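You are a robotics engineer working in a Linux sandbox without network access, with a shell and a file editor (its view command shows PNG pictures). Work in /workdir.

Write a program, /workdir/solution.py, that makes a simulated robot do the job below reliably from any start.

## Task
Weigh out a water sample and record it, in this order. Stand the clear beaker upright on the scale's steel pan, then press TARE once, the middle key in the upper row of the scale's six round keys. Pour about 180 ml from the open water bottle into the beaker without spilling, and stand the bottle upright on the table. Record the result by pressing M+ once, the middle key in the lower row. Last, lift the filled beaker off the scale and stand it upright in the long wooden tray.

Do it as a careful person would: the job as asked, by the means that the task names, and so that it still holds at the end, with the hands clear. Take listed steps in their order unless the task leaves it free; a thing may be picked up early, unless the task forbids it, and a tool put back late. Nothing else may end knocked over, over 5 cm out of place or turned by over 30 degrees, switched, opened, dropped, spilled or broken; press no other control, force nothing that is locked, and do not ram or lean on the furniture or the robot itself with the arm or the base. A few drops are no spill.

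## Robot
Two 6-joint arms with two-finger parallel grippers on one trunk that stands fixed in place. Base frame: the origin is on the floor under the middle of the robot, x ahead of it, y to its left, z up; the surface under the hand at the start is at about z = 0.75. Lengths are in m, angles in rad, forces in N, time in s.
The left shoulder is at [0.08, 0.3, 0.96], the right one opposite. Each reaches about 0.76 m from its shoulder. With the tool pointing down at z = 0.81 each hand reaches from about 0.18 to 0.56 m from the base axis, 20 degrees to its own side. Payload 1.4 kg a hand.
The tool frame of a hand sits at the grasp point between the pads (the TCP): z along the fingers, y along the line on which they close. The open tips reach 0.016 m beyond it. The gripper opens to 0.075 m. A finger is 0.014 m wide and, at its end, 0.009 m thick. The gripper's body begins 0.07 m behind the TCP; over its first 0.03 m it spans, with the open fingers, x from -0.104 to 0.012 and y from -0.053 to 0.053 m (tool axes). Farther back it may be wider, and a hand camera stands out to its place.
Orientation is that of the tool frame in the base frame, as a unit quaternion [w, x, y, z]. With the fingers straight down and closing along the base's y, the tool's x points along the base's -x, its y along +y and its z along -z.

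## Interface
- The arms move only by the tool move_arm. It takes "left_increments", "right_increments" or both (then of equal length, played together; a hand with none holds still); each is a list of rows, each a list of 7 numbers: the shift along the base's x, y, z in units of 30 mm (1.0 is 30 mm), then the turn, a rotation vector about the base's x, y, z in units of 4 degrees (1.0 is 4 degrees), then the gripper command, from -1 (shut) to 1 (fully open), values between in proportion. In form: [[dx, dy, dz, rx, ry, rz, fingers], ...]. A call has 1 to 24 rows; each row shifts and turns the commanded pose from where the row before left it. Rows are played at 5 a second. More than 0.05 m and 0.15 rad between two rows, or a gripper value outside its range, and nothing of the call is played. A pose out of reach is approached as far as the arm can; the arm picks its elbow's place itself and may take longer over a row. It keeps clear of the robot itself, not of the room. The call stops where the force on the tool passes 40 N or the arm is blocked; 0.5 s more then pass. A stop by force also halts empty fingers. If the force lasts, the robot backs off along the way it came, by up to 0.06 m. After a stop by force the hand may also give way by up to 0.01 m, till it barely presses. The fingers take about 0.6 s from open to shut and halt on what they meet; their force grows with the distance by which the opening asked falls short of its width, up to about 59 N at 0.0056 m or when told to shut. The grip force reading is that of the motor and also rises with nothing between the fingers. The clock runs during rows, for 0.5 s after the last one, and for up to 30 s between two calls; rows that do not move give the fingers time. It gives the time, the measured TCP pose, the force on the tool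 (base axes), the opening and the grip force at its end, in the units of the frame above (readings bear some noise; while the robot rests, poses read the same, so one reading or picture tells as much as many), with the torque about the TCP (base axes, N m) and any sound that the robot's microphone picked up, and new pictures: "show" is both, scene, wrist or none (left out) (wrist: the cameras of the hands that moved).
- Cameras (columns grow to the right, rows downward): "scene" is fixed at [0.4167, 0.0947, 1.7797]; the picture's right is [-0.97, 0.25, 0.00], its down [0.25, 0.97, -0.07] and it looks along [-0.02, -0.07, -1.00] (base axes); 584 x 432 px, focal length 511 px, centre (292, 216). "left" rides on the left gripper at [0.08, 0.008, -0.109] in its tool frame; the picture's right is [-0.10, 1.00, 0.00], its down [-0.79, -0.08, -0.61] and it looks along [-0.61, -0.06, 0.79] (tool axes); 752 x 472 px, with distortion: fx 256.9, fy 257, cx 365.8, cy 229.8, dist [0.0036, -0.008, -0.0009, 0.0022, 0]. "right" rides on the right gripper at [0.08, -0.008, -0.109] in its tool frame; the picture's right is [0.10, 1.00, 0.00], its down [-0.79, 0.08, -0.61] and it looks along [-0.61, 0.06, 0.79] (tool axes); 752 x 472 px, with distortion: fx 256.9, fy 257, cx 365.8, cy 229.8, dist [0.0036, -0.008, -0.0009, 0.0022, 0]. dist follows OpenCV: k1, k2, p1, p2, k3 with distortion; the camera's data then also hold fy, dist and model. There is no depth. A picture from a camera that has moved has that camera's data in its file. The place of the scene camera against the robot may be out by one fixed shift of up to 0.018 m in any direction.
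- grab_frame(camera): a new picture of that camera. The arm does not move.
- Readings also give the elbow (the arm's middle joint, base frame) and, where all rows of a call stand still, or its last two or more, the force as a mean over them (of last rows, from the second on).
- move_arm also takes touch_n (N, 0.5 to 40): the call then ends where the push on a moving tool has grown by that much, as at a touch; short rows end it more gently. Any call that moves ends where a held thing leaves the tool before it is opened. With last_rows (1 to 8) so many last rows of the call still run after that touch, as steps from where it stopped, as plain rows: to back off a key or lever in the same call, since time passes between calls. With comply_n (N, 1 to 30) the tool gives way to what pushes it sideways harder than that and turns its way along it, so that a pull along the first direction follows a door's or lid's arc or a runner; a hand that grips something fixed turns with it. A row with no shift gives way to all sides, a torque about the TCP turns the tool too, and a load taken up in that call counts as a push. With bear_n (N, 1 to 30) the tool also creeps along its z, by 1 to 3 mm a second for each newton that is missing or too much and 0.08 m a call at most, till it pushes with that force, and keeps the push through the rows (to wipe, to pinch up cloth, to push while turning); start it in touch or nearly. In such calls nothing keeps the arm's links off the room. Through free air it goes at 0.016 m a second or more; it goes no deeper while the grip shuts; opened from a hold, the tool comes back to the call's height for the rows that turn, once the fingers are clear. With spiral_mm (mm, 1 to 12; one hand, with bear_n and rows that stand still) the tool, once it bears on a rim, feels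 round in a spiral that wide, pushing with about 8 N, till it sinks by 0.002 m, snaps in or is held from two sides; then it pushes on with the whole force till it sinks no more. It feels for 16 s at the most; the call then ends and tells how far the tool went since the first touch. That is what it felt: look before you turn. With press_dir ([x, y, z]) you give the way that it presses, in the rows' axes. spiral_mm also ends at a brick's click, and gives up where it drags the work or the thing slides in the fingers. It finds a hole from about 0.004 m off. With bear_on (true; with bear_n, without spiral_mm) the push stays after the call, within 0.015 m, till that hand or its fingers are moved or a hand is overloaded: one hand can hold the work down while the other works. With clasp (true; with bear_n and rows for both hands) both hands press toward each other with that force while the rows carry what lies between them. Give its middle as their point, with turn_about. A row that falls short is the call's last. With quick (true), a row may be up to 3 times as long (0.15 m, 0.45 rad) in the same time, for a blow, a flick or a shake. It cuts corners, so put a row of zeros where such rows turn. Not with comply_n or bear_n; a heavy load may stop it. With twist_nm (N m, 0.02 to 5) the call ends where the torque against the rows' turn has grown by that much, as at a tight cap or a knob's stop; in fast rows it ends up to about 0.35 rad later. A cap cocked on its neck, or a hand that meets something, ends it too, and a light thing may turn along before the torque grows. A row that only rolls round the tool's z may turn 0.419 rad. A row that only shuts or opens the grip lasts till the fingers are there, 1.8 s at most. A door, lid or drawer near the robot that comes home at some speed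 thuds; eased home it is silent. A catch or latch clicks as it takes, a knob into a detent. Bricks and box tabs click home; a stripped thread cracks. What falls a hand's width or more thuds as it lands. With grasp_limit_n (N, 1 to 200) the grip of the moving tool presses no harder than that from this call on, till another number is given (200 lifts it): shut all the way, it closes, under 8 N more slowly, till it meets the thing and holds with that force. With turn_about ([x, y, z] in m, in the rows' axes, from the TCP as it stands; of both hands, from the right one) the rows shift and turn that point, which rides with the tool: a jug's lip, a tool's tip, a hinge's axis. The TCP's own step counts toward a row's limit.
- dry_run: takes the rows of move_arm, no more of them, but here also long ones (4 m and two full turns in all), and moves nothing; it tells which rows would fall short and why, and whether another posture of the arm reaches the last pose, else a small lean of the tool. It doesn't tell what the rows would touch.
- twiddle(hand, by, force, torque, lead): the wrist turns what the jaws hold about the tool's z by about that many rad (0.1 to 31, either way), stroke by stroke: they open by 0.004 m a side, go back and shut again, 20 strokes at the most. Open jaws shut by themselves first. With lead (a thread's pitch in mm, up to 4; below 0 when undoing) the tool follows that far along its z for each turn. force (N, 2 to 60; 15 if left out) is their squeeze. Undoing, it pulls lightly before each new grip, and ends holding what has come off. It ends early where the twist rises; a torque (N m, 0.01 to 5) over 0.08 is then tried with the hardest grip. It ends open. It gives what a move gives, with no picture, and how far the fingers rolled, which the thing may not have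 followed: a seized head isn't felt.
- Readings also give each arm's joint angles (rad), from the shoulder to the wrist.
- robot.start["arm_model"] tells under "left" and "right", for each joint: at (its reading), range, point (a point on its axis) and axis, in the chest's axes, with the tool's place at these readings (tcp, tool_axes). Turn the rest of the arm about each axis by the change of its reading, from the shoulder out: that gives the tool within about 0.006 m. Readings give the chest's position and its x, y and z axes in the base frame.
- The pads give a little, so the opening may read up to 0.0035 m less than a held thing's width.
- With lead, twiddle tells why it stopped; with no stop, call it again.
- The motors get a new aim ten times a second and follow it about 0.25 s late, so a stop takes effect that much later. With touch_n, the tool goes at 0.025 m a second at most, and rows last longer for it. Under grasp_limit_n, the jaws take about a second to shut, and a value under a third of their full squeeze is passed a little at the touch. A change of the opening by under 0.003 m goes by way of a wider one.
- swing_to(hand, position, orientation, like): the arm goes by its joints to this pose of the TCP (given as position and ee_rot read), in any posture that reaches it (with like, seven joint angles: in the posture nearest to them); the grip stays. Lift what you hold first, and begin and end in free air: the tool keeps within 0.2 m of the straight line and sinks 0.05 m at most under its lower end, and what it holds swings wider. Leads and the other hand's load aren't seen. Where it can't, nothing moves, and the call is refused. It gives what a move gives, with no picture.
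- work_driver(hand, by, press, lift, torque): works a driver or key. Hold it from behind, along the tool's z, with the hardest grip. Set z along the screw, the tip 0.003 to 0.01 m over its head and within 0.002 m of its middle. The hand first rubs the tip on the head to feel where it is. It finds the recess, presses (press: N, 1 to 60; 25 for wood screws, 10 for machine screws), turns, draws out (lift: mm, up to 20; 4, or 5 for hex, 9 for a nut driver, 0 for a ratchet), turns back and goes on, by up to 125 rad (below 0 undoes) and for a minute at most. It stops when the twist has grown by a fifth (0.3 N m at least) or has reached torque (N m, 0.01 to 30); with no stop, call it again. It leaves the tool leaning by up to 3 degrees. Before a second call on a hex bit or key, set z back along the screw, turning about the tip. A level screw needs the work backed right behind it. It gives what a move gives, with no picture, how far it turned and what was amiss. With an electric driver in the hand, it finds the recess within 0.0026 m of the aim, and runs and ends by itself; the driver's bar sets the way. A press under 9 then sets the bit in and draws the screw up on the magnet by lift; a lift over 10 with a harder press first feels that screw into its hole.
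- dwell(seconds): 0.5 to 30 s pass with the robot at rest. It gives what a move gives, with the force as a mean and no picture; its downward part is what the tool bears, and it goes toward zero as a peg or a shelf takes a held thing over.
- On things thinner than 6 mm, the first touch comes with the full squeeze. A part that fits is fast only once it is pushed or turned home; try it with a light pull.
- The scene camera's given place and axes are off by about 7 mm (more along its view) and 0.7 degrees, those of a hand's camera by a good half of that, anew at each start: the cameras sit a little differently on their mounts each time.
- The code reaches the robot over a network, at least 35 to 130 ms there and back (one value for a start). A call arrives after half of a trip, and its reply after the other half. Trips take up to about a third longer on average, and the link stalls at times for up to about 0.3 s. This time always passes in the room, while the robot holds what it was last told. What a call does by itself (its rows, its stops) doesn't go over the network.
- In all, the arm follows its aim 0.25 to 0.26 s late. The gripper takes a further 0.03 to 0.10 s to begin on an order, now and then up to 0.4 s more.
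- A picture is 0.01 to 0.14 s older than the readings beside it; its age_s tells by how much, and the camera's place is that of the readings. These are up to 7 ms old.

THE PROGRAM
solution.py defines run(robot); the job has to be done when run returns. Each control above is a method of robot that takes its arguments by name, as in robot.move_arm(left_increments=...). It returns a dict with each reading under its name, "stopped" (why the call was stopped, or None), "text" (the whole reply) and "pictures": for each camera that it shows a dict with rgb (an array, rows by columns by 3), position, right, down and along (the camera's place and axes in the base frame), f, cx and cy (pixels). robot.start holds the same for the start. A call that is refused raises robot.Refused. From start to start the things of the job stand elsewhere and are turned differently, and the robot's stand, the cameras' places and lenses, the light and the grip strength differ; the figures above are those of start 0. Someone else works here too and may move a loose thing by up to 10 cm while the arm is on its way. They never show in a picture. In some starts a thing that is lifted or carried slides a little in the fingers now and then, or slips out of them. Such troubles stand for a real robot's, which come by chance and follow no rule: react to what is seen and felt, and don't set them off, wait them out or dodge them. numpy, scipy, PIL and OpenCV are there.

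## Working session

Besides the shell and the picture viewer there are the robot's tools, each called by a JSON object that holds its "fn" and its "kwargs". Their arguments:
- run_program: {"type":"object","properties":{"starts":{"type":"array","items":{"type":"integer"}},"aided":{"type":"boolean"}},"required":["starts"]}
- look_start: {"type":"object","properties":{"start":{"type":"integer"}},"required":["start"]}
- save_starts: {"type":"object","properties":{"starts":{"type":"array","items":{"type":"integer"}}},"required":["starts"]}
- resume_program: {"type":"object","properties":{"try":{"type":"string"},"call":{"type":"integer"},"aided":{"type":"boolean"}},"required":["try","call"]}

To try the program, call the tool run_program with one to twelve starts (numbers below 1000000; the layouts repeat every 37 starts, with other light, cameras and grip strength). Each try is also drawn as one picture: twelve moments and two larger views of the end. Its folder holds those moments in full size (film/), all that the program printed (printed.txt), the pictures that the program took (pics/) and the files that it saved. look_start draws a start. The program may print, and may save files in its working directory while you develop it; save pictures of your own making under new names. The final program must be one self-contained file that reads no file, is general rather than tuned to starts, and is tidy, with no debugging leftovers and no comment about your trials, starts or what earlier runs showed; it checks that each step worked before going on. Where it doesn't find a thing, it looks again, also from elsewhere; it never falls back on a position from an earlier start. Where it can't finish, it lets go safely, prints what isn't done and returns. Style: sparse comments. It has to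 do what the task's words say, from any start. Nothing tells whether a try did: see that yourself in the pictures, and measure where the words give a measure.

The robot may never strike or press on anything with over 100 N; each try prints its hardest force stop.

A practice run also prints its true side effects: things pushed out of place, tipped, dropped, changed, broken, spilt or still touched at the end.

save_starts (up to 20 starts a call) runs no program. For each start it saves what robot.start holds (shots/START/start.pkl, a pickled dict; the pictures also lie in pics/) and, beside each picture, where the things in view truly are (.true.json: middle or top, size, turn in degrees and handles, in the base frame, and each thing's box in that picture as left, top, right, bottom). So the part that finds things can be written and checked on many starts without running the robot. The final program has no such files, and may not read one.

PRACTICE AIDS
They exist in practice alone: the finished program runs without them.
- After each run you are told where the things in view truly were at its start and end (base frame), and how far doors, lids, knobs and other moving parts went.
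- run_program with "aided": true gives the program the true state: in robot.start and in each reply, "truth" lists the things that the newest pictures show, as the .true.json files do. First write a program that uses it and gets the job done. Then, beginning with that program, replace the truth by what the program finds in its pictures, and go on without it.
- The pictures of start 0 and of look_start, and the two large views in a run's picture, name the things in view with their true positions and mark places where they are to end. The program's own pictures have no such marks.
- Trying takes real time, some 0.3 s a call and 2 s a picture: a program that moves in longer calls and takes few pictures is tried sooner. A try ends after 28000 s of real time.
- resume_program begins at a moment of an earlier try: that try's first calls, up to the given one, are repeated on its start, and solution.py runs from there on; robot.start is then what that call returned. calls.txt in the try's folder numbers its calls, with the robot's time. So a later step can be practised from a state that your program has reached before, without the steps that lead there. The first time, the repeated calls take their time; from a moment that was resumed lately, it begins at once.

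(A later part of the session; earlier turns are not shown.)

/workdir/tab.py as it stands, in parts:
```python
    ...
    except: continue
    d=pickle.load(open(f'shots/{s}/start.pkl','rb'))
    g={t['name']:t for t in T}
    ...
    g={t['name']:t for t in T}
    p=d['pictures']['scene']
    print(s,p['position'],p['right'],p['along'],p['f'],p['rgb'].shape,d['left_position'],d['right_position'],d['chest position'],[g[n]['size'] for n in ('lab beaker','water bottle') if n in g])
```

```bash
cd /workdir; cat > mont.py <<'E'
import pickle,numpy as np,cv2,sys
def mont(ims,cols,scale=1.0):
    ims=[cv2.resize(i,None,fx=scale,fy=scale,interpolation=cv2.INTER_AREA if scale<1 else cv2.INTER_CUBIC) for i in ims]
    h=max(i.shape[0] for i in ims);w=max(i.shape[1] for i in ims)
    rows=(len(ims)+cols-1)//cols
    M=np.zeros((rows*h,cols*w,3),np.uint8)
    for k,i in enumerate(ims): M[k//cols*h:k//cols*h+i.shape[0],k%cols*w:k%cols*w+i.shape[1]]=i
    return M
if __name__=='__main__':
  for b in range(0,36,12):
    ims=[]
    for s in range(b,b+12):
        d=pickle.load(open(f'shots/{s}/start.pkl','rb'))
        im=d['pictures']['scene']['rgb'][:,:,::-1].copy()
        cv2.putText(im,str(s),(5,25),0,0.9,(0,0,255),2)
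        ims.append(im)
    cv2.imwrite(f'pics/m{b}.png',mont(ims,3,1.0))
E
python3 mont.py
```

```text
(no output)
```

View /workdir/pics/m0.png

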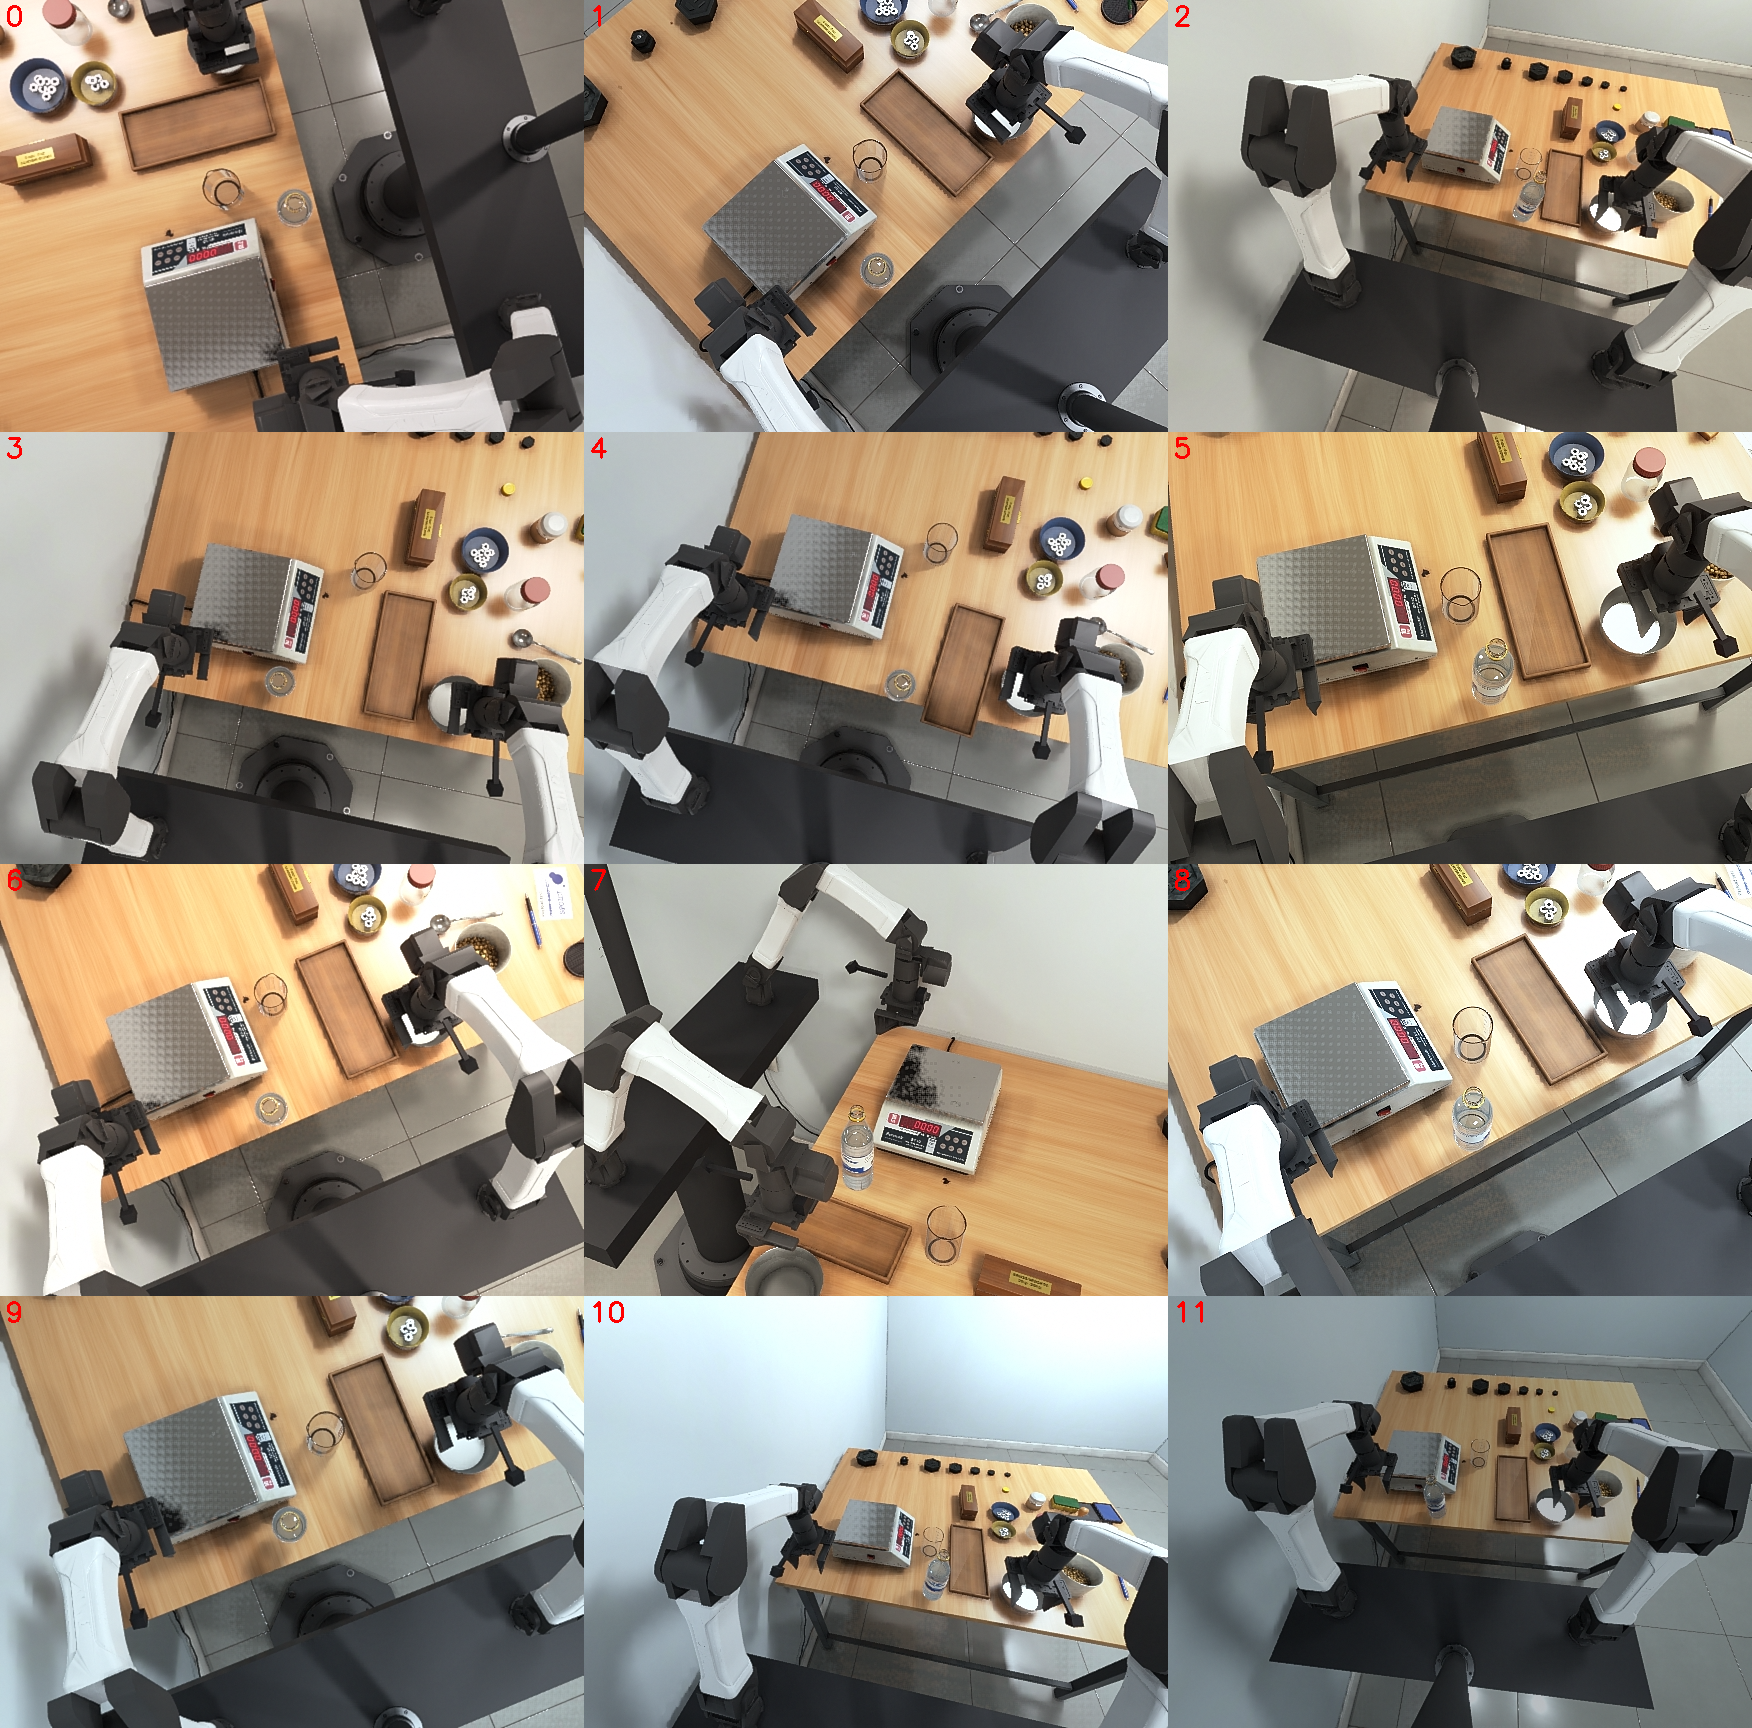

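View /workdir/pics/m12.png

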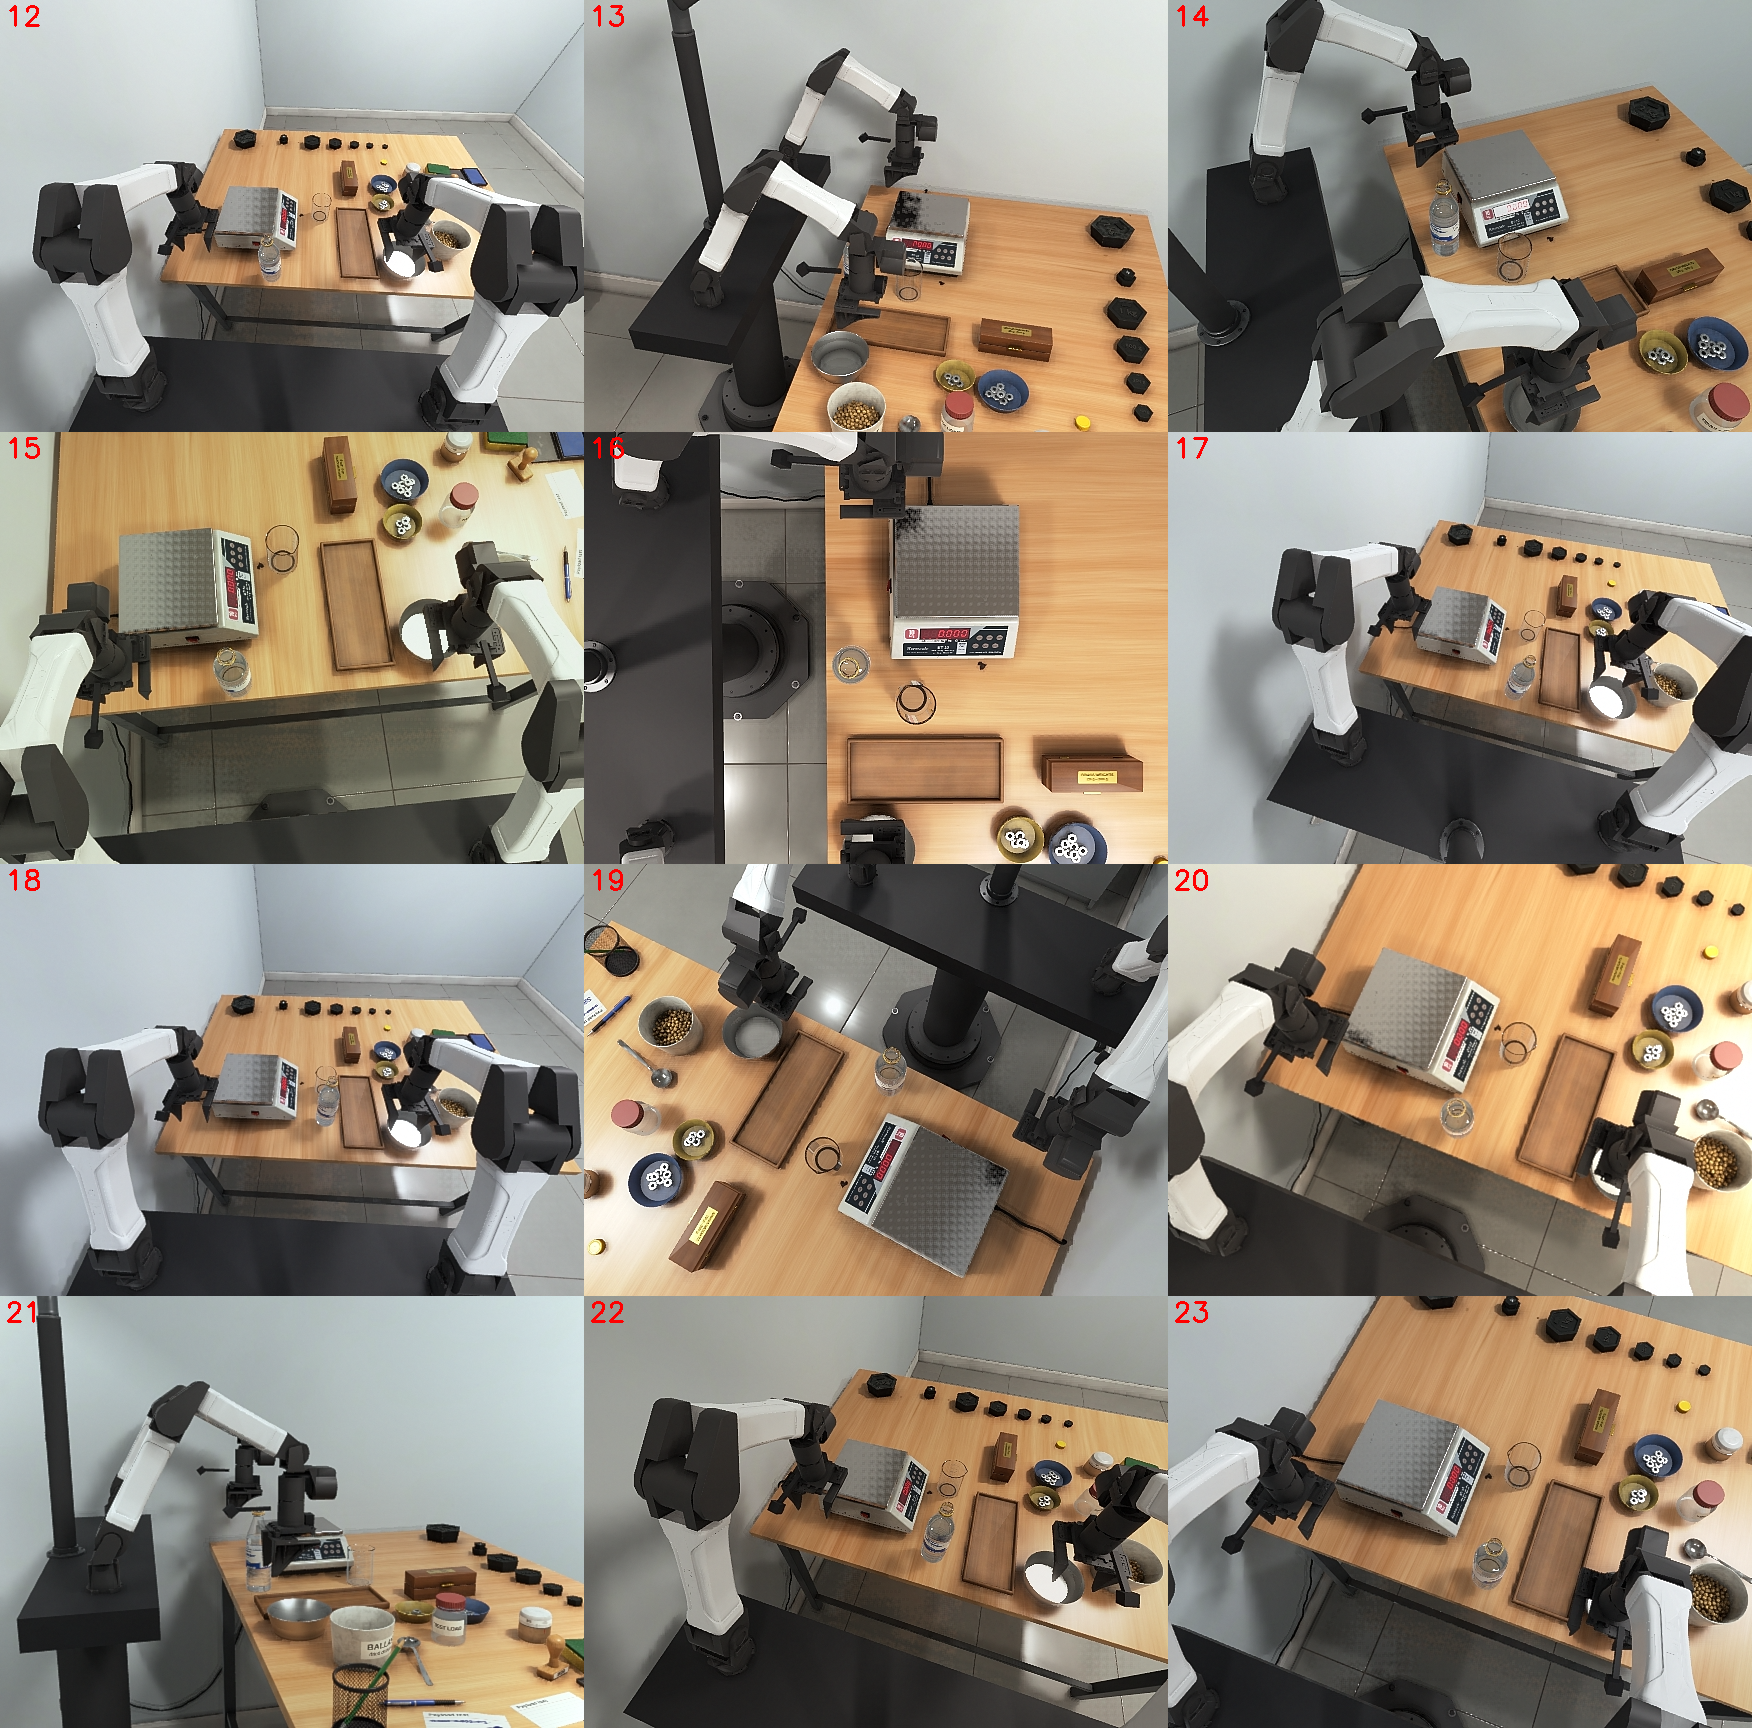

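```bash
mkdir -p /workdir/dev; cd /workdir/dev; cat > kin.py <<'E'
import numpy as np, pickle
from scipy.spatial.transform import Rotation as Rot
def rv(v):
    a=np.linalg.norm(v)
    if a<1e-12: return np.eye(3)
    x,y,z=np.asarray(v)/a
    K=np.array([[0,-z,y],[z,0,-x],[-y,x,0]])
    return np.eye(3)+np.sin(a)*K+(1-np.cos(a))*K@K
def logr(R): return Rot.from_matrix(R).as_rotvec()
def ori(psi,th,roll=0):
    psi,th,roll=np.radians([psi,th,roll])
    return rv([0,0,psi])@rv([0,-th,0])@np.diag([-1.,1,-1])@rv([0,0,roll])
class Kin:
    def __init__(s,m,chest=(0,0,0.96)):
        k=[0,1,3,4,5,6]
        s.at=np.array(m['at'])[k]; s.rng=np.array(m['range'])[k]
        s.pt=np.array(m['point'])[k]+chest; s.ax=np.array(m['axis'])[k]; s.ax/=np.linalg.norm(s.ax,axis=1)[:,None]
        s.tcp=np.array(m['tcp'])+chest; s.R=Rot.from_matrix(np.array(m['tool_axes']).T).as_matrix()
    def fk(s,q,full=False):
        R=np.eye(3);t=np.zeros(3);P=[];A=[]
        for i in range(6):
            P.append(R@s.pt[i]+t);A.append(R@s.ax[i])
            r=rv(s.ax[i]*(q[i]-s.at[i]))
            t=t+R@(s.pt[i]-r@s.pt[i]);R=R@r
        p=R@s.tcp+t
        return (p,R@s.R,np.array(P),np.array(A)) if full else (p,R@s.R)
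    def ik(s,p,R,q=None,it=60):
        q=s.at.copy() if q is None else q.copy()
        for _ in range(it):
            pp,RR,P,A=s.fk(q,True)
            e=np.r_[p-pp,0.2*logr(R@RR.T)]
            if np.linalg.norm(e)<2e-4: break
            J=np.r_[np.cross(A,pp-P).T,0.2*A.T]
            d=J.T@np.linalg.solve(J@J.T+1e-4*np.eye(6),e)
            d*=min(1,0.4/np.abs(d).max())
            q=np.clip(q+d,s.rng[:,0],s.rng[:,1])
        return q,np.linalg.norm(e)
def load(n=0):
    d=pickle.load(open(f'/workdir/shots/{n}/start.pkl','rb'))
    return {h:Kin(d['arm_model'][h]) for h in ('left','right')}
E
cat > t1.py <<'E'
from kin import *
np.set_printoptions(precision=2,suppress=True,linewidth=200)
K=load()
ax=np.array([0,.63,-.78])
for h in ('right','left'):
  for dx in (-.05,0,.05):
    for dy in (0,.05):
        key=np.array([.65+dx,.047+dy,.821])
        best=[]
        for psi in range(-30,100,10):
            for th in range(20,95,5):
                R=ori(psi,th); p=key-R[:,2]*0.012
                q,e=K[h].ik(p,R)
                if e<1e-3 and q[2]<2.85: best.append((np.degrees(np.arccos(R[:,2]@ax)),psi,th,q))
        best.sort(key=lambda x:x[0])
        print(h,dx,dy,[(round(b[0]),b[1],b[2]) for b in best[:4]],best[0][3] if best else None)
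E
python3 t1.py
```

```text
right -0.05 0 [(12, 80, 50), (14, 70, 45), (17, 80, 55), (17, 70, 50)] [ 0.43  1.43  0.24  0.87  0.89 -0.75]
right -0.05 0.05 [(17, 70, 50), (21, 70, 55), (22, 80, 60), (23, 60, 50)] [ 0.53  1.45  0.24  0.71  1.06 -0.49]
right 0 0 [(25, 70, 60), (27, 60, 55), (29, 50, 50), (30, 70, 65)] [ 0.39  1.4   0.45  0.43  0.87 -0.5 ]
right 0 0.05 [(30, 60, 60), (35, 60, 65), (35, 70, 70), (36, 50, 60)] [ 0.49  1.43  0.41  0.33  1.1  -0.3 ]
right 0.05 0 [(39, 60, 70), (40, 50, 65), (42, 40, 60), (43, 60, 75)] [ 0.36  1.55  0.29  0.16  0.94 -0.27]
right 0.05 0.05 [(48, 50, 75), (50, 40, 70), (52, 60, 85), (52, 50, 80)] [ 0.47  1.5   0.49 -0.15  1.18 -0.11]
left -0.05 0 [(37, 30, 40), (39, 40, 55), (39, 30, 45), (40, 20, 35)] [0.56 1.33 0.35 1.08 2.17 0.96]
left -0.05 0.05 [(31, 40, 40), (33, 40, 45), (34, 30, 30), (35, 30, 35)] [0.49 1.21 0.59 1.04 2.21 1.09]
left 0 0 [(48, 20, 50), (48, 30, 60), (51, 10, 45), (51, 20, 55)] [0.54 1.26 0.6  0.63 2.21 0.67]
left 0 0.05 [(39, 30, 45), (42, 30, 50), (42, 40, 60), (43, 20, 40)] [0.46 1.41 0.24 0.98 2.2  0.81]
left 0.05 0 [(58, 10, 55), (58, 20, 65), (61, 10, 60), (62, 20, 70)] [0.48 1.42 0.36 0.52 2.1  0.42]
left 0.05 0.05 [(51, 20, 55), (52, 30, 65), (54, 10, 50), (55, 20, 60)] [0.43 1.32 0.55 0.48 2.19 0.52]
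```

```bash
cd /workdir/dev; cat > base0.py <<'E'
import numpy as np, pickle, time
from scipy.spatial.transform import Rotation as Rot
def rv(v): return Rot.from_rotvec(v).as_matrix()
def logr(R): return Rot.from_matrix(R).as_rotvec()
def ori(psi,th,roll=0):
    psi,th,roll=np.radians([psi,th,roll])
    return rv([0,0,psi])@rv([0,-th,0])@np.diag([-1.,1,-1])@rv([0,0,roll])
def qmat(q): return Rot.from_quat([q[1],q[2],q[3],q[0]]).as_matrix()
LOG=[]
class Arm:
    def __init__(s,robot,h):
        s.r=robot;s.h=h;s.last=robot.start;s.p,s.R=s.meas();s.g=1.0
    def meas(s): return np.array(s.last[s.h+'_position']),qmat(s.last[s.h+'_ee_rot'])
    def go(s,p=None,R=None,g=None,v=0.03,w=0.1,hold=0,tag='',**kw):
        p=s.p if p is None else np.array(p,float);R=s.R if R is None else R
        if g is not None: s.g=g
        d=p-s.p;r=logr(R@s.R.T)
        n=max(1,int(np.ceil(max(np.linalg.norm(d)/v,np.linalg.norm(r)/w))))
        rows=[list(d/n/0.03)+list(np.degrees(r)/n/4)+[s.g]]*n+[[0]*6+[s.g]]*hold
        show=kw.pop('show',None)
        while rows:
            k=dict(kw)
            if len(rows)<=24 and show: k['show']=show
            s.last=s.r.move_arm(**{s.h+'_increments':[[float(x) for x in r_] for r_ in rows[:24]]},**k);rows=rows[24:]
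            if s.last['stopped']: print('STOP',s.last['stopped']);break
        s.p,s.R=p,R
        m,M=s.meas()
        print(tag,s.h,'t',s.last['clock'],'cmd',p.round(4),'err mm',((m-p)*1000).round(1),'deg',np.degrees(logr(M@R.T)).round(1),'F',s.last[s.h+'_ft_force'],'gap',s.last[s.h+'_finger_gap'])
        LOG.append(dict(tag=tag,h=s.h,p=p,R=R,rep=s.last))
        return s.last
    def snap(s,tag='',cam=None):
        r=s.r.grab_frame(camera=cam or s.h)
        LOG.append(dict(tag=tag,h=s.h,p=s.p,R=s.R,rep=r));return r
def truth(robot):
    return {t['name']:t for t in robot.start['truth']}
def save():
    pickle.dump(LOG,open('log.pkl','wb'))
E
cat > e1.py <<'E'
def run(robot):
    L,R=Arm(robot,'left'),Arm(robot,'right')
    try:
        print(type(robot.start['truth']), dir(robot))
        R.go([0.40,-0.3,1.0],tag='up')
        print(R.last['text'])
        R.go(tag='zero'); R.go(tag='zero',hold=5)
        R.go([0.45,-0.2,1.02],ori(30,20),show='wrist',tag='survey')
        print(R.last['text'],R.last.keys())
        R.go([0.45,-0.2,1.02],ori(30,0),show='wrist',tag='survey')
        R.go([0.56,-0.08,0.97],ori(60,30),show='wrist',tag='panel')
        R.go([0.60,-0.04,0.93],ori(60,40),show='wrist',tag='panel')
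        R.go([0.63,0.0,0.87],ori(60,55),show='both',tag='panel')
        R.go(g=-1,hold=4,show='wrist',tag='panelshut')
        R.go([0.56,-0.08,0.97],ori(60,50),g=1)
        R.go([0.49,-0.18,0.95],ori(70,50),show='wrist',tag='beaker')
        R.go([0.49,-0.15,0.86],ori(70,60),show='wrist',tag='beaker')
        R.go([0.503,-0.105,0.83],ori(70,60),show='both',tag='beaker')
        L.go([0.36,0.3,1.0])
        L.go([0.36,0.2,1.02],ori(-50,40),show='wrist',tag='bottle')
        L.go([0.335,0.11,0.9],ori(-55,70),show='wrist',tag='bottle')
        L.go([0.365,0.06,0.87],ori(-55,70),show='both',tag='bottle')
        r=R.snap('grab');print(r.keys(),r['text'])
    finally: save()
E
cat base0.py e1.py > ../solution.py
```

```text
(no output)
```

{"fn": "run_program", "kwargs": {"starts": [0], "aided": true}}

```text
start 0: the program ran to its end; ended at 27 s after 18 calls; force stops 0; side effects: none; picture: runs/003_start0/film.png
truly, at the start (base frame, m): lab beaker middle [0.518, -0.06, 0.797], turned 116.0 degrees; weighing surface top [0.588, 0.177, 0.857], turned 0.0 degrees; tare key middle [0.65, 0.047, 0.821], slid to -0.0 (shut 0.0, open 0.001); water bottle middle [0.397, 0.014, 0.856], turned 96.0 degrees; work table top [0.807, -0.2, 0.75], turned 0.0 degrees; memory plus key middle [0.645, 0.032, 0.809], slid to -0.0 (shut 0.0, open 0.001); weight tray top [0.54, -0.21, 0.756], turned 0.0 degrees; steel weighing bowl middle [0.45, -0.35, 0.774], turned 0.0 degrees; scale power switch middle [0.47, 0.141, 0.805], turned to 12.0 degrees (shut -12.0, open 12.0); wooden weight tray middle [0.54, -0.21, 0.758], turned 0.0 degrees; steel scale pan middle [0.588, 0.177, 0.851], turned 0.0 degrees; bench scale middle [0.588, 0.151, 0.802], turned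 0.0 degrees; ballast tub middle [0.528, -0.512, 0.793], turned 28.0 degrees; nut middle [0.703, -0.337, 0.758], turned 13.0 degrees; nut middle [0.713, -0.351, 0.758], turned 31.0 degrees; soup spoon middle [0.625, -0.55, 0.759], turned 79.0 degrees
truly, at the end (base frame, m): lab beaker middle [0.518, -0.06, 0.797], turned 116.0 degrees; weighing surface top [0.588, 0.177, 0.857], turned 0.0 degrees; tare key middle [0.65, 0.047, 0.821], slid to -0.0 (shut 0.0, open 0.001); water bottle middle [0.397, 0.014, 0.856], turned 96.0 degrees; memory plus key middle [0.645, 0.032, 0.809], slid to -0.0 (shut 0.0, open 0.001); wooden weight tray middle [0.54, -0.21, 0.758], turned 0.0 degrees; scale power switch middle [0.47, 0.141, 0.805], turned to 12.0 degrees (shut -12.0, open 12.0); pieces key middle [0.627, 0.032, 0.809], slid to -0.0 (shut 0.0, open 0.001); zero key middle [0.632, 0.047, 0.821], slid to -0.0 (shut 0.0, open 0.001); cal key middle [0.663, 0.032, 0.809], slid to -0.0 (shut 0.0, open 0.001); unit key middle [0.668, 0.047, 0.821], slid to -0.0 (shut 0.0, open 0.001); steel weighing bowl middle [0.455, -0.346, 0.774], turned 1.0 degrees; steel scale pan middle [0.588, 0.177, 0.851], turned 0.0 degrees; bench scale middle [0.588, 0.151, 0.802], turned 0.0 degrees; nut middle [0.703, -0.337, 0.758], turned 13.0 degrees; nut middle [0.722, -0.336, 0.758], turned 51.0 degrees
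truly, parts that move: tare key slides from 0 (shut) to 1 (open) mm: -0 at the start, -0 to -0 on the way, -0 at the end; memory plus key slides from 0 (shut) to 1 (open) mm: -0 at the start, -0 to -0 on the way, -0 at the end; scale power switch turns from -12 (shut) to 12 (open) degrees: 12 at the start, 12 to 12 on the way, 12 at the end; zero key slides from 0 (shut) to 1 (open) mm: -0 at the start, -0 to -0 on the way, -0 at the end; pieces key slides from 0 (shut) to 1 (open) mm: -0 at the start, -0 to -0 on the way, -0 at the end; unit key slides from 0 (shut) to 1 (open) mm: -0 at the start, -0 to -0 on the way, -0 at the end; cal key slides from 0 (shut) to 1 (open) mm: -0 at the start, -0 to -0 on the way, -0 at the end; weight case lid turns from 0 (shut) to 105 (open) degrees: -0 at the start, -0 to -0 on the way, -0 at the end
94]
right_position: [0.4497, -0.2018, 1.0171]
right_ee_rot: [0.162, -0.248, 0.954, 0.042]
right_ft_force: [7.4, 1.6, 2.5]
right_wrist_torque: [-0.05, 0.08, -0.06]
right_finger_gap: 0.0748
right_grip_force: 0.0
right_joint angles: [0.237, 0.384, 0.0, 1.211, 1.22, 1.482, -0.257]
right_elbow: [0.1754, -0.2683, 1.206]
right joints allow a turn about the tool's z of: [2.443, -1.745]
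chest position: [-0.0, -0.0001, 0.9599]
chest axes: [[1.0, 0.0, 0.0], [0.0, 1.0, 0.0], [0.0, 0.0, 1.0]] dict_keys(['stopped', 'text', 'clock', 'left_position', 'left_ee_rot', 'left_ft_force', 'left_wrist_torque', 'left_finger_gap', 'left_grip_force', 'left_joint angles', 'left_elbow', 'right_position', 'right_ee_rot', 'right_ft_force', 'right_wrist_torque', 'right_finger_gap', 'right_grip_force', 'right_joint angles', 'right_elbow', "right joints allow a turn about the tool's z of", 'chest position', 'chest axes', 'truth', 'pictures'])
survey right t 7.1 cmd [ 0.45 -0.2   1.02] err mm [2.  0.5 2.7] deg [ 5.1 -9.3  0. ] F [-9.1, -1.9, -5.8] gap 0.0748
panel right t 9.3 cmd [ 0.56 -0.08  0.97] err mm [-0.6 -2.6  6.2] deg [ 7.6 -5.3 -0.7] F [1.1, 0.1, 2.5] gap 0.0748
panel right t 10.5 cmd [ 0.6  -0.04  0.93] err mm [ 0.  -4.6  6.6] deg [ 7.1 -5.2 -0.4] F [-9.9, -4.1, -1.5] gap 0.0748
panel right t 11.7 cmd [0.63 0.   0.87] err mm [ 2.5 -2.2  8.8] deg [ 7.6 -5.3 -0.3] F [-5.2, -1.9, 2.0] gap 0.0748
panelshut right t 13.8 cmd [0.63 0.   0.87] err mm [ 1.6 -2.2  6.2] deg [ 7.6 -5.4 -0.4] F [-0.2, 0.0, 2.0] gap 0.0
 right t 15.3 cmd [ 0.56 -0.08  0.97] err mm [ 0.4  1.4 -5.9] deg [ 7.6 -4.4  0. ] F [9.1, 1.5, -0.5] gap 0.0746
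beaker right t 16.9 cmd [ 0.49 -0.18  0.95] err mm [ 1.9  0.  -4.6] deg [ 8.3 -2.9 -0.6] F [7.1, 1.0, -0.3] gap 0.0746
beaker right t 18.3 cmd [ 0.49 -0.15  0.86] err mm [ 1.3 -1.   2.8] deg [ 8.  -4.1 -0.8] F [-0.8, -1.2, 2.6] gap 0.0746
beaker right t 19.3 cmd [ 0.503 -0.105  0.83 ] err mm [-5.  -1.2  0.8] deg [ 8.6 -3.1 -0.1] F [-4.4, -1.9, 3.5] gap 0.0746
 left t 20.7 cmd [0.36 0.3  1.  ] err mm [-0.3  0.6 -3.5] deg [-0.1  0.8 -0. ] F [-1.5, 0.0, -2.5] gap 0.0749
bottle left t 23.7 cmd [0.36 0.2  1.02] err mm [ 1.2  1.6 -0.3] deg [0.4 0.5 0.9] F [3.3, 0.6, 3.3] gap 0.0749
bottle left t 25.5 cmd [0.335 0.11  0.9  ] err mm [4.4 5.2 1. ] deg [ 0.  -0.3  0.6] F [0.9, 0.7, 2.1] gap 0.0749
bottle left t 26.7 cmd [0.365 0.06  0.87 ] err mm [-2.9  3.6 -0.7] deg [0.  0.3 0.1] F [-2.9, 3.9, 1.8] gap 0.0749
dict_keys(['stopped', 'text', 'taken', 'truth', 'pictures']) taken
```

```bash
cd /workdir; head -c 2500 runs/003_start0/printed.txt; ls runs/003_start0 runs/003_start0/pics; cat runs/003_start0/calls.txt | cut -c1-200
```

```text
<class 'list'> ['Refused', '__class__', '__delattr__', '__dict__', '__dir__', '__doc__', '__eq__', '__firstlineno__', '__format__', '__ge__', '__getattr__', '__getattribute__', '__getstate__', '__gt__', '__hash__', '__init__', '__init_subclass__', '__le__', '__lt__', '__module__', '__ne__', '__new__', '__reduce__', '__reduce_ex__', '__repr__', '__setattr__', '__sizeof__', '__static_attributes__', '__str__', '__subclasshook__', '__weakref__', '_answer', '_n', 'start']
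up right t 1.4 cmd [ 0.4 -0.3  1. ] err mm [ 0.3  1.5 -1.4] deg [-0.   0.   0.2] F [-4.0, -0.2, -2.3] gap 0.0748
clock: 1.4
left_position: [0.3964, 0.3009, 0.8858]
left_ee_rot: [-0.001, 0.0, 1.0, -0.003]
left_ft_force: [-0.2, 0.6, 0.4]
left_wrist_torque: [-0.01, -0.02, -0.01]
left_finger_gap: 0.0749
left_grip_force: 0.1
left_joint angles: [-0.005, 0.466, 0.0, 1.627, 1.051, 1.566, -0.005]
left_elbow: [0.1977, 0.3003, 1.194]
right_position: [0.4003, -0.2985, 0.9986]
right_ee_rot: [0.003, -0.007, 1.0, -0.003]
right_ft_force: [-4.0, -0.2, -2.3]
right_wrist_torque: [-0.06, -0.08, 0.06]
right_finger_gap: 0.0748
right_grip_force: 0.0
right_joint angles: [0.009, 0.447, 0.0, 1.199, 1.491, 1.578, -0.005]
right_elbow: [0.1938, -0.2974, 1.1999]
right joints allow a turn about the tool's z of: [2.094, -2.094]
chest position: [-0.0, -0.0001, 0.9599]
chest axes: [[1.0, 0.0, 0.0], [0.0, 1.0, 0.0], [0.0, 0.0, 1.0]]
zero right t 2.2 cmd [ 0.4 -0.3  1. ] err mm [ 0.5  1.4 -1.4] deg [-0.   0.   0.2] F [-2.9, -0.5, -1.9] gap 0.0748
zero right t 4.0 cmd [ 0.4 -0.3  1. ] err mm [ 0.5  1.4 -1.3] deg [-0.   0.   0.2] F [-2.6, -0.4, -2.2] gap 0.0748
survey right t 5.9 cmd [ 0.45 -0.2   1.02] err mm [-0.3 -1.8 -2.9] deg [-0.4  0.6 -0.9] F [7.4, 1.6, 2.5] gap 0.0748
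clock: 5.9
left_position: [0.3964, 0.3009, 0.8858]
left_ee_rot: [-0.001, 0.0, 1.0, -0.003]
left_ft_force: [0.0, -0.1, -0.2]
left_wrist_torque: [-0.01, 0.01, 0.0]
left_finger_gap: 0.0749
left_grip_force: 0.0
left_joint angles: [-0.005, 0.466, 0.0, 1.627, 1.051, 1.566, -0.005]
left_elbow: [0.1977, 0.3003, 1.194]
right_position: [0.4497, -0.2018, 1.0171]
right_ee_rot: [0.162, -0.248, 0.954, 0.042]
right_ft_force: [7.4, 1.6, 2.5]
right_wrist_torque: [-0.05, 0.08, -0.06]
right_finger_gap: 0.0748
right_grip_force: 0.0
right_joint angles: [0.237, 0.384, 0.0, 1.211, 1.22, 1.482, -0.257]
right_elbow: [0.1754, -0.2683, 1.206]
right joints allow a turn about the tool's z of: [2.443, -1.745]
chest position: [-0.0, -0.0001, 0.9599]
chest axes: [[1.0, 0.0, 0.0], [0.0, 1.0,runs/003_start0:
calls.txt
film
film.png
log.pkl
pics
printed.txt
solution.py

runs/003_start0/pics:
000_left.json
000_left.png
000_right.json
000_right.png
000_scene.json
000_scene.png
004_right.json
004_right.png
006_right.json
006_right.png
007_right.json
007_right.png
008_right.json
008_right.png
009_right.json
009_right.png
009_scene.json
009_scene.png
010_right.json
010_right.png
012_right.json
012_right.png
014_right.json
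014_right.png
015_right.json
015_right.png
015_scene.json
015_scene.png
017_left.json
017_left.png
018_left.json
018_left.png
020_left.json
020_left.png
020_scene.json
020_scene.png
021_right.json
021_right.png
1 1.4 s move_arm
2 2.2 s move_arm
3 4.0 s move_arm
4 5.9 s move_arm
5 7.1 s move_arm
6 9.3 s move_arm
7 10.5 s move_arm
8 11.7 s move_arm
9 13.8 s move_arm
10 15.3 s move_arm
11 16.9 s move_arm
12 18.3 s move_arm
13 19.3 s move_arm
14 20.7 s move_arm
15 23.7 s move_arm
16 25.5 s move_arm
17 26.7 s move_arm
18 26.8 s grab_frame
```

View /workdir/runs/003_start0/film.png

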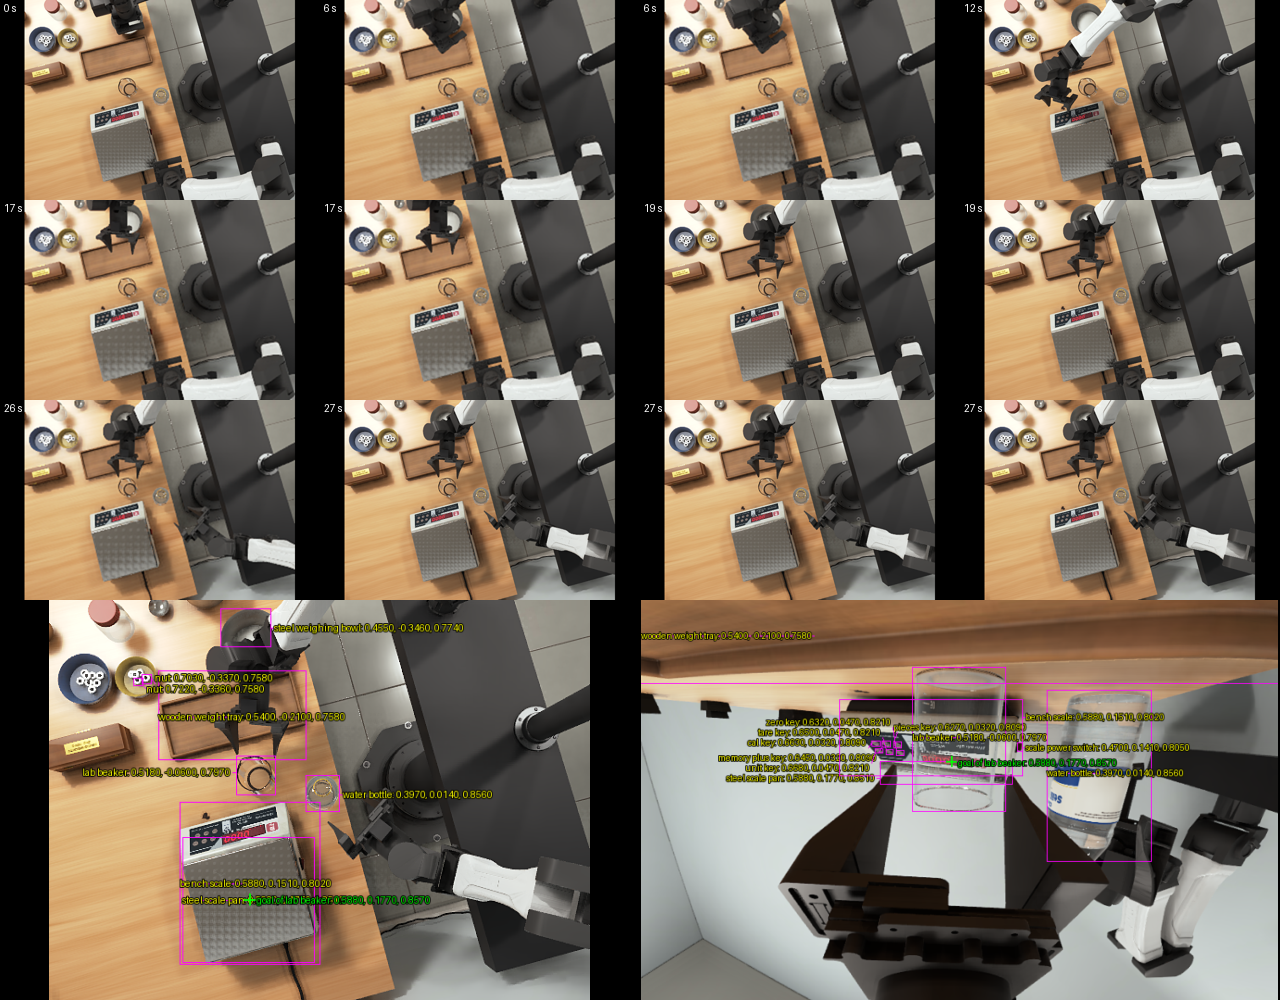

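```bash
cd /workdir; python3 -c "
import pickle,cv2,numpy as np
from mont import mont
L=pickle.load(open('runs/003_start0/log.pkl','rb'))
print([l for l in L[4]['rep']['text'].split('\n') if 'left' not in l], L[4]['rep']['stopped'])
P='runs/003_start0/pics/'
ims=[cv2.imread(P+n+'.png')[::-1,::-1] for n in ['004_right','007_right','009_right','010_right','012_right','014_right']]
cv2.imwrite('pics/a.png',mont(ims,2))
ims=[cv2.imread(P+n+'.png')[::-1,::-1] for n in ['015_right','017_left','018_left','020_left']]
cv2.imwrite('pics/b.png',mont(ims,2))
"
```

```text
['clock: 7.1', 'right_position: [0.452, -0.1995, 1.0227]', 'right_ee_rot: [0.09, -0.258, 0.962, 0.022]', 'right_ft_force: [-9.1, -1.9, -5.8]', 'right_wrist_torque: [0.09, -0.17, -0.01]', 'right_finger_gap: 0.0748', 'right_grip_force: 0.0', 'right_joint angles: [0.26, 0.592, 0.0, 0.862, 1.508, 1.525, -0.26]', 'right_elbow: [0.2221, -0.2573, 1.1807]', 'right hand out of reach, approached as far as the arm can: row 3 (row 3: joint 4 at its end (1 is at the shoulder); short by 0.001 m and 0.07 rad)', "right joints allow a turn about the tool's z of: [2.443, -1.745]", 'chest position: [-0.0, -0.0001, 0.9599]', 'chest axes: [[1.0, 0.0, 0.0], [0.0, 1.0, 0.0], [0.0, 0.0, 1.0]]'] None
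```

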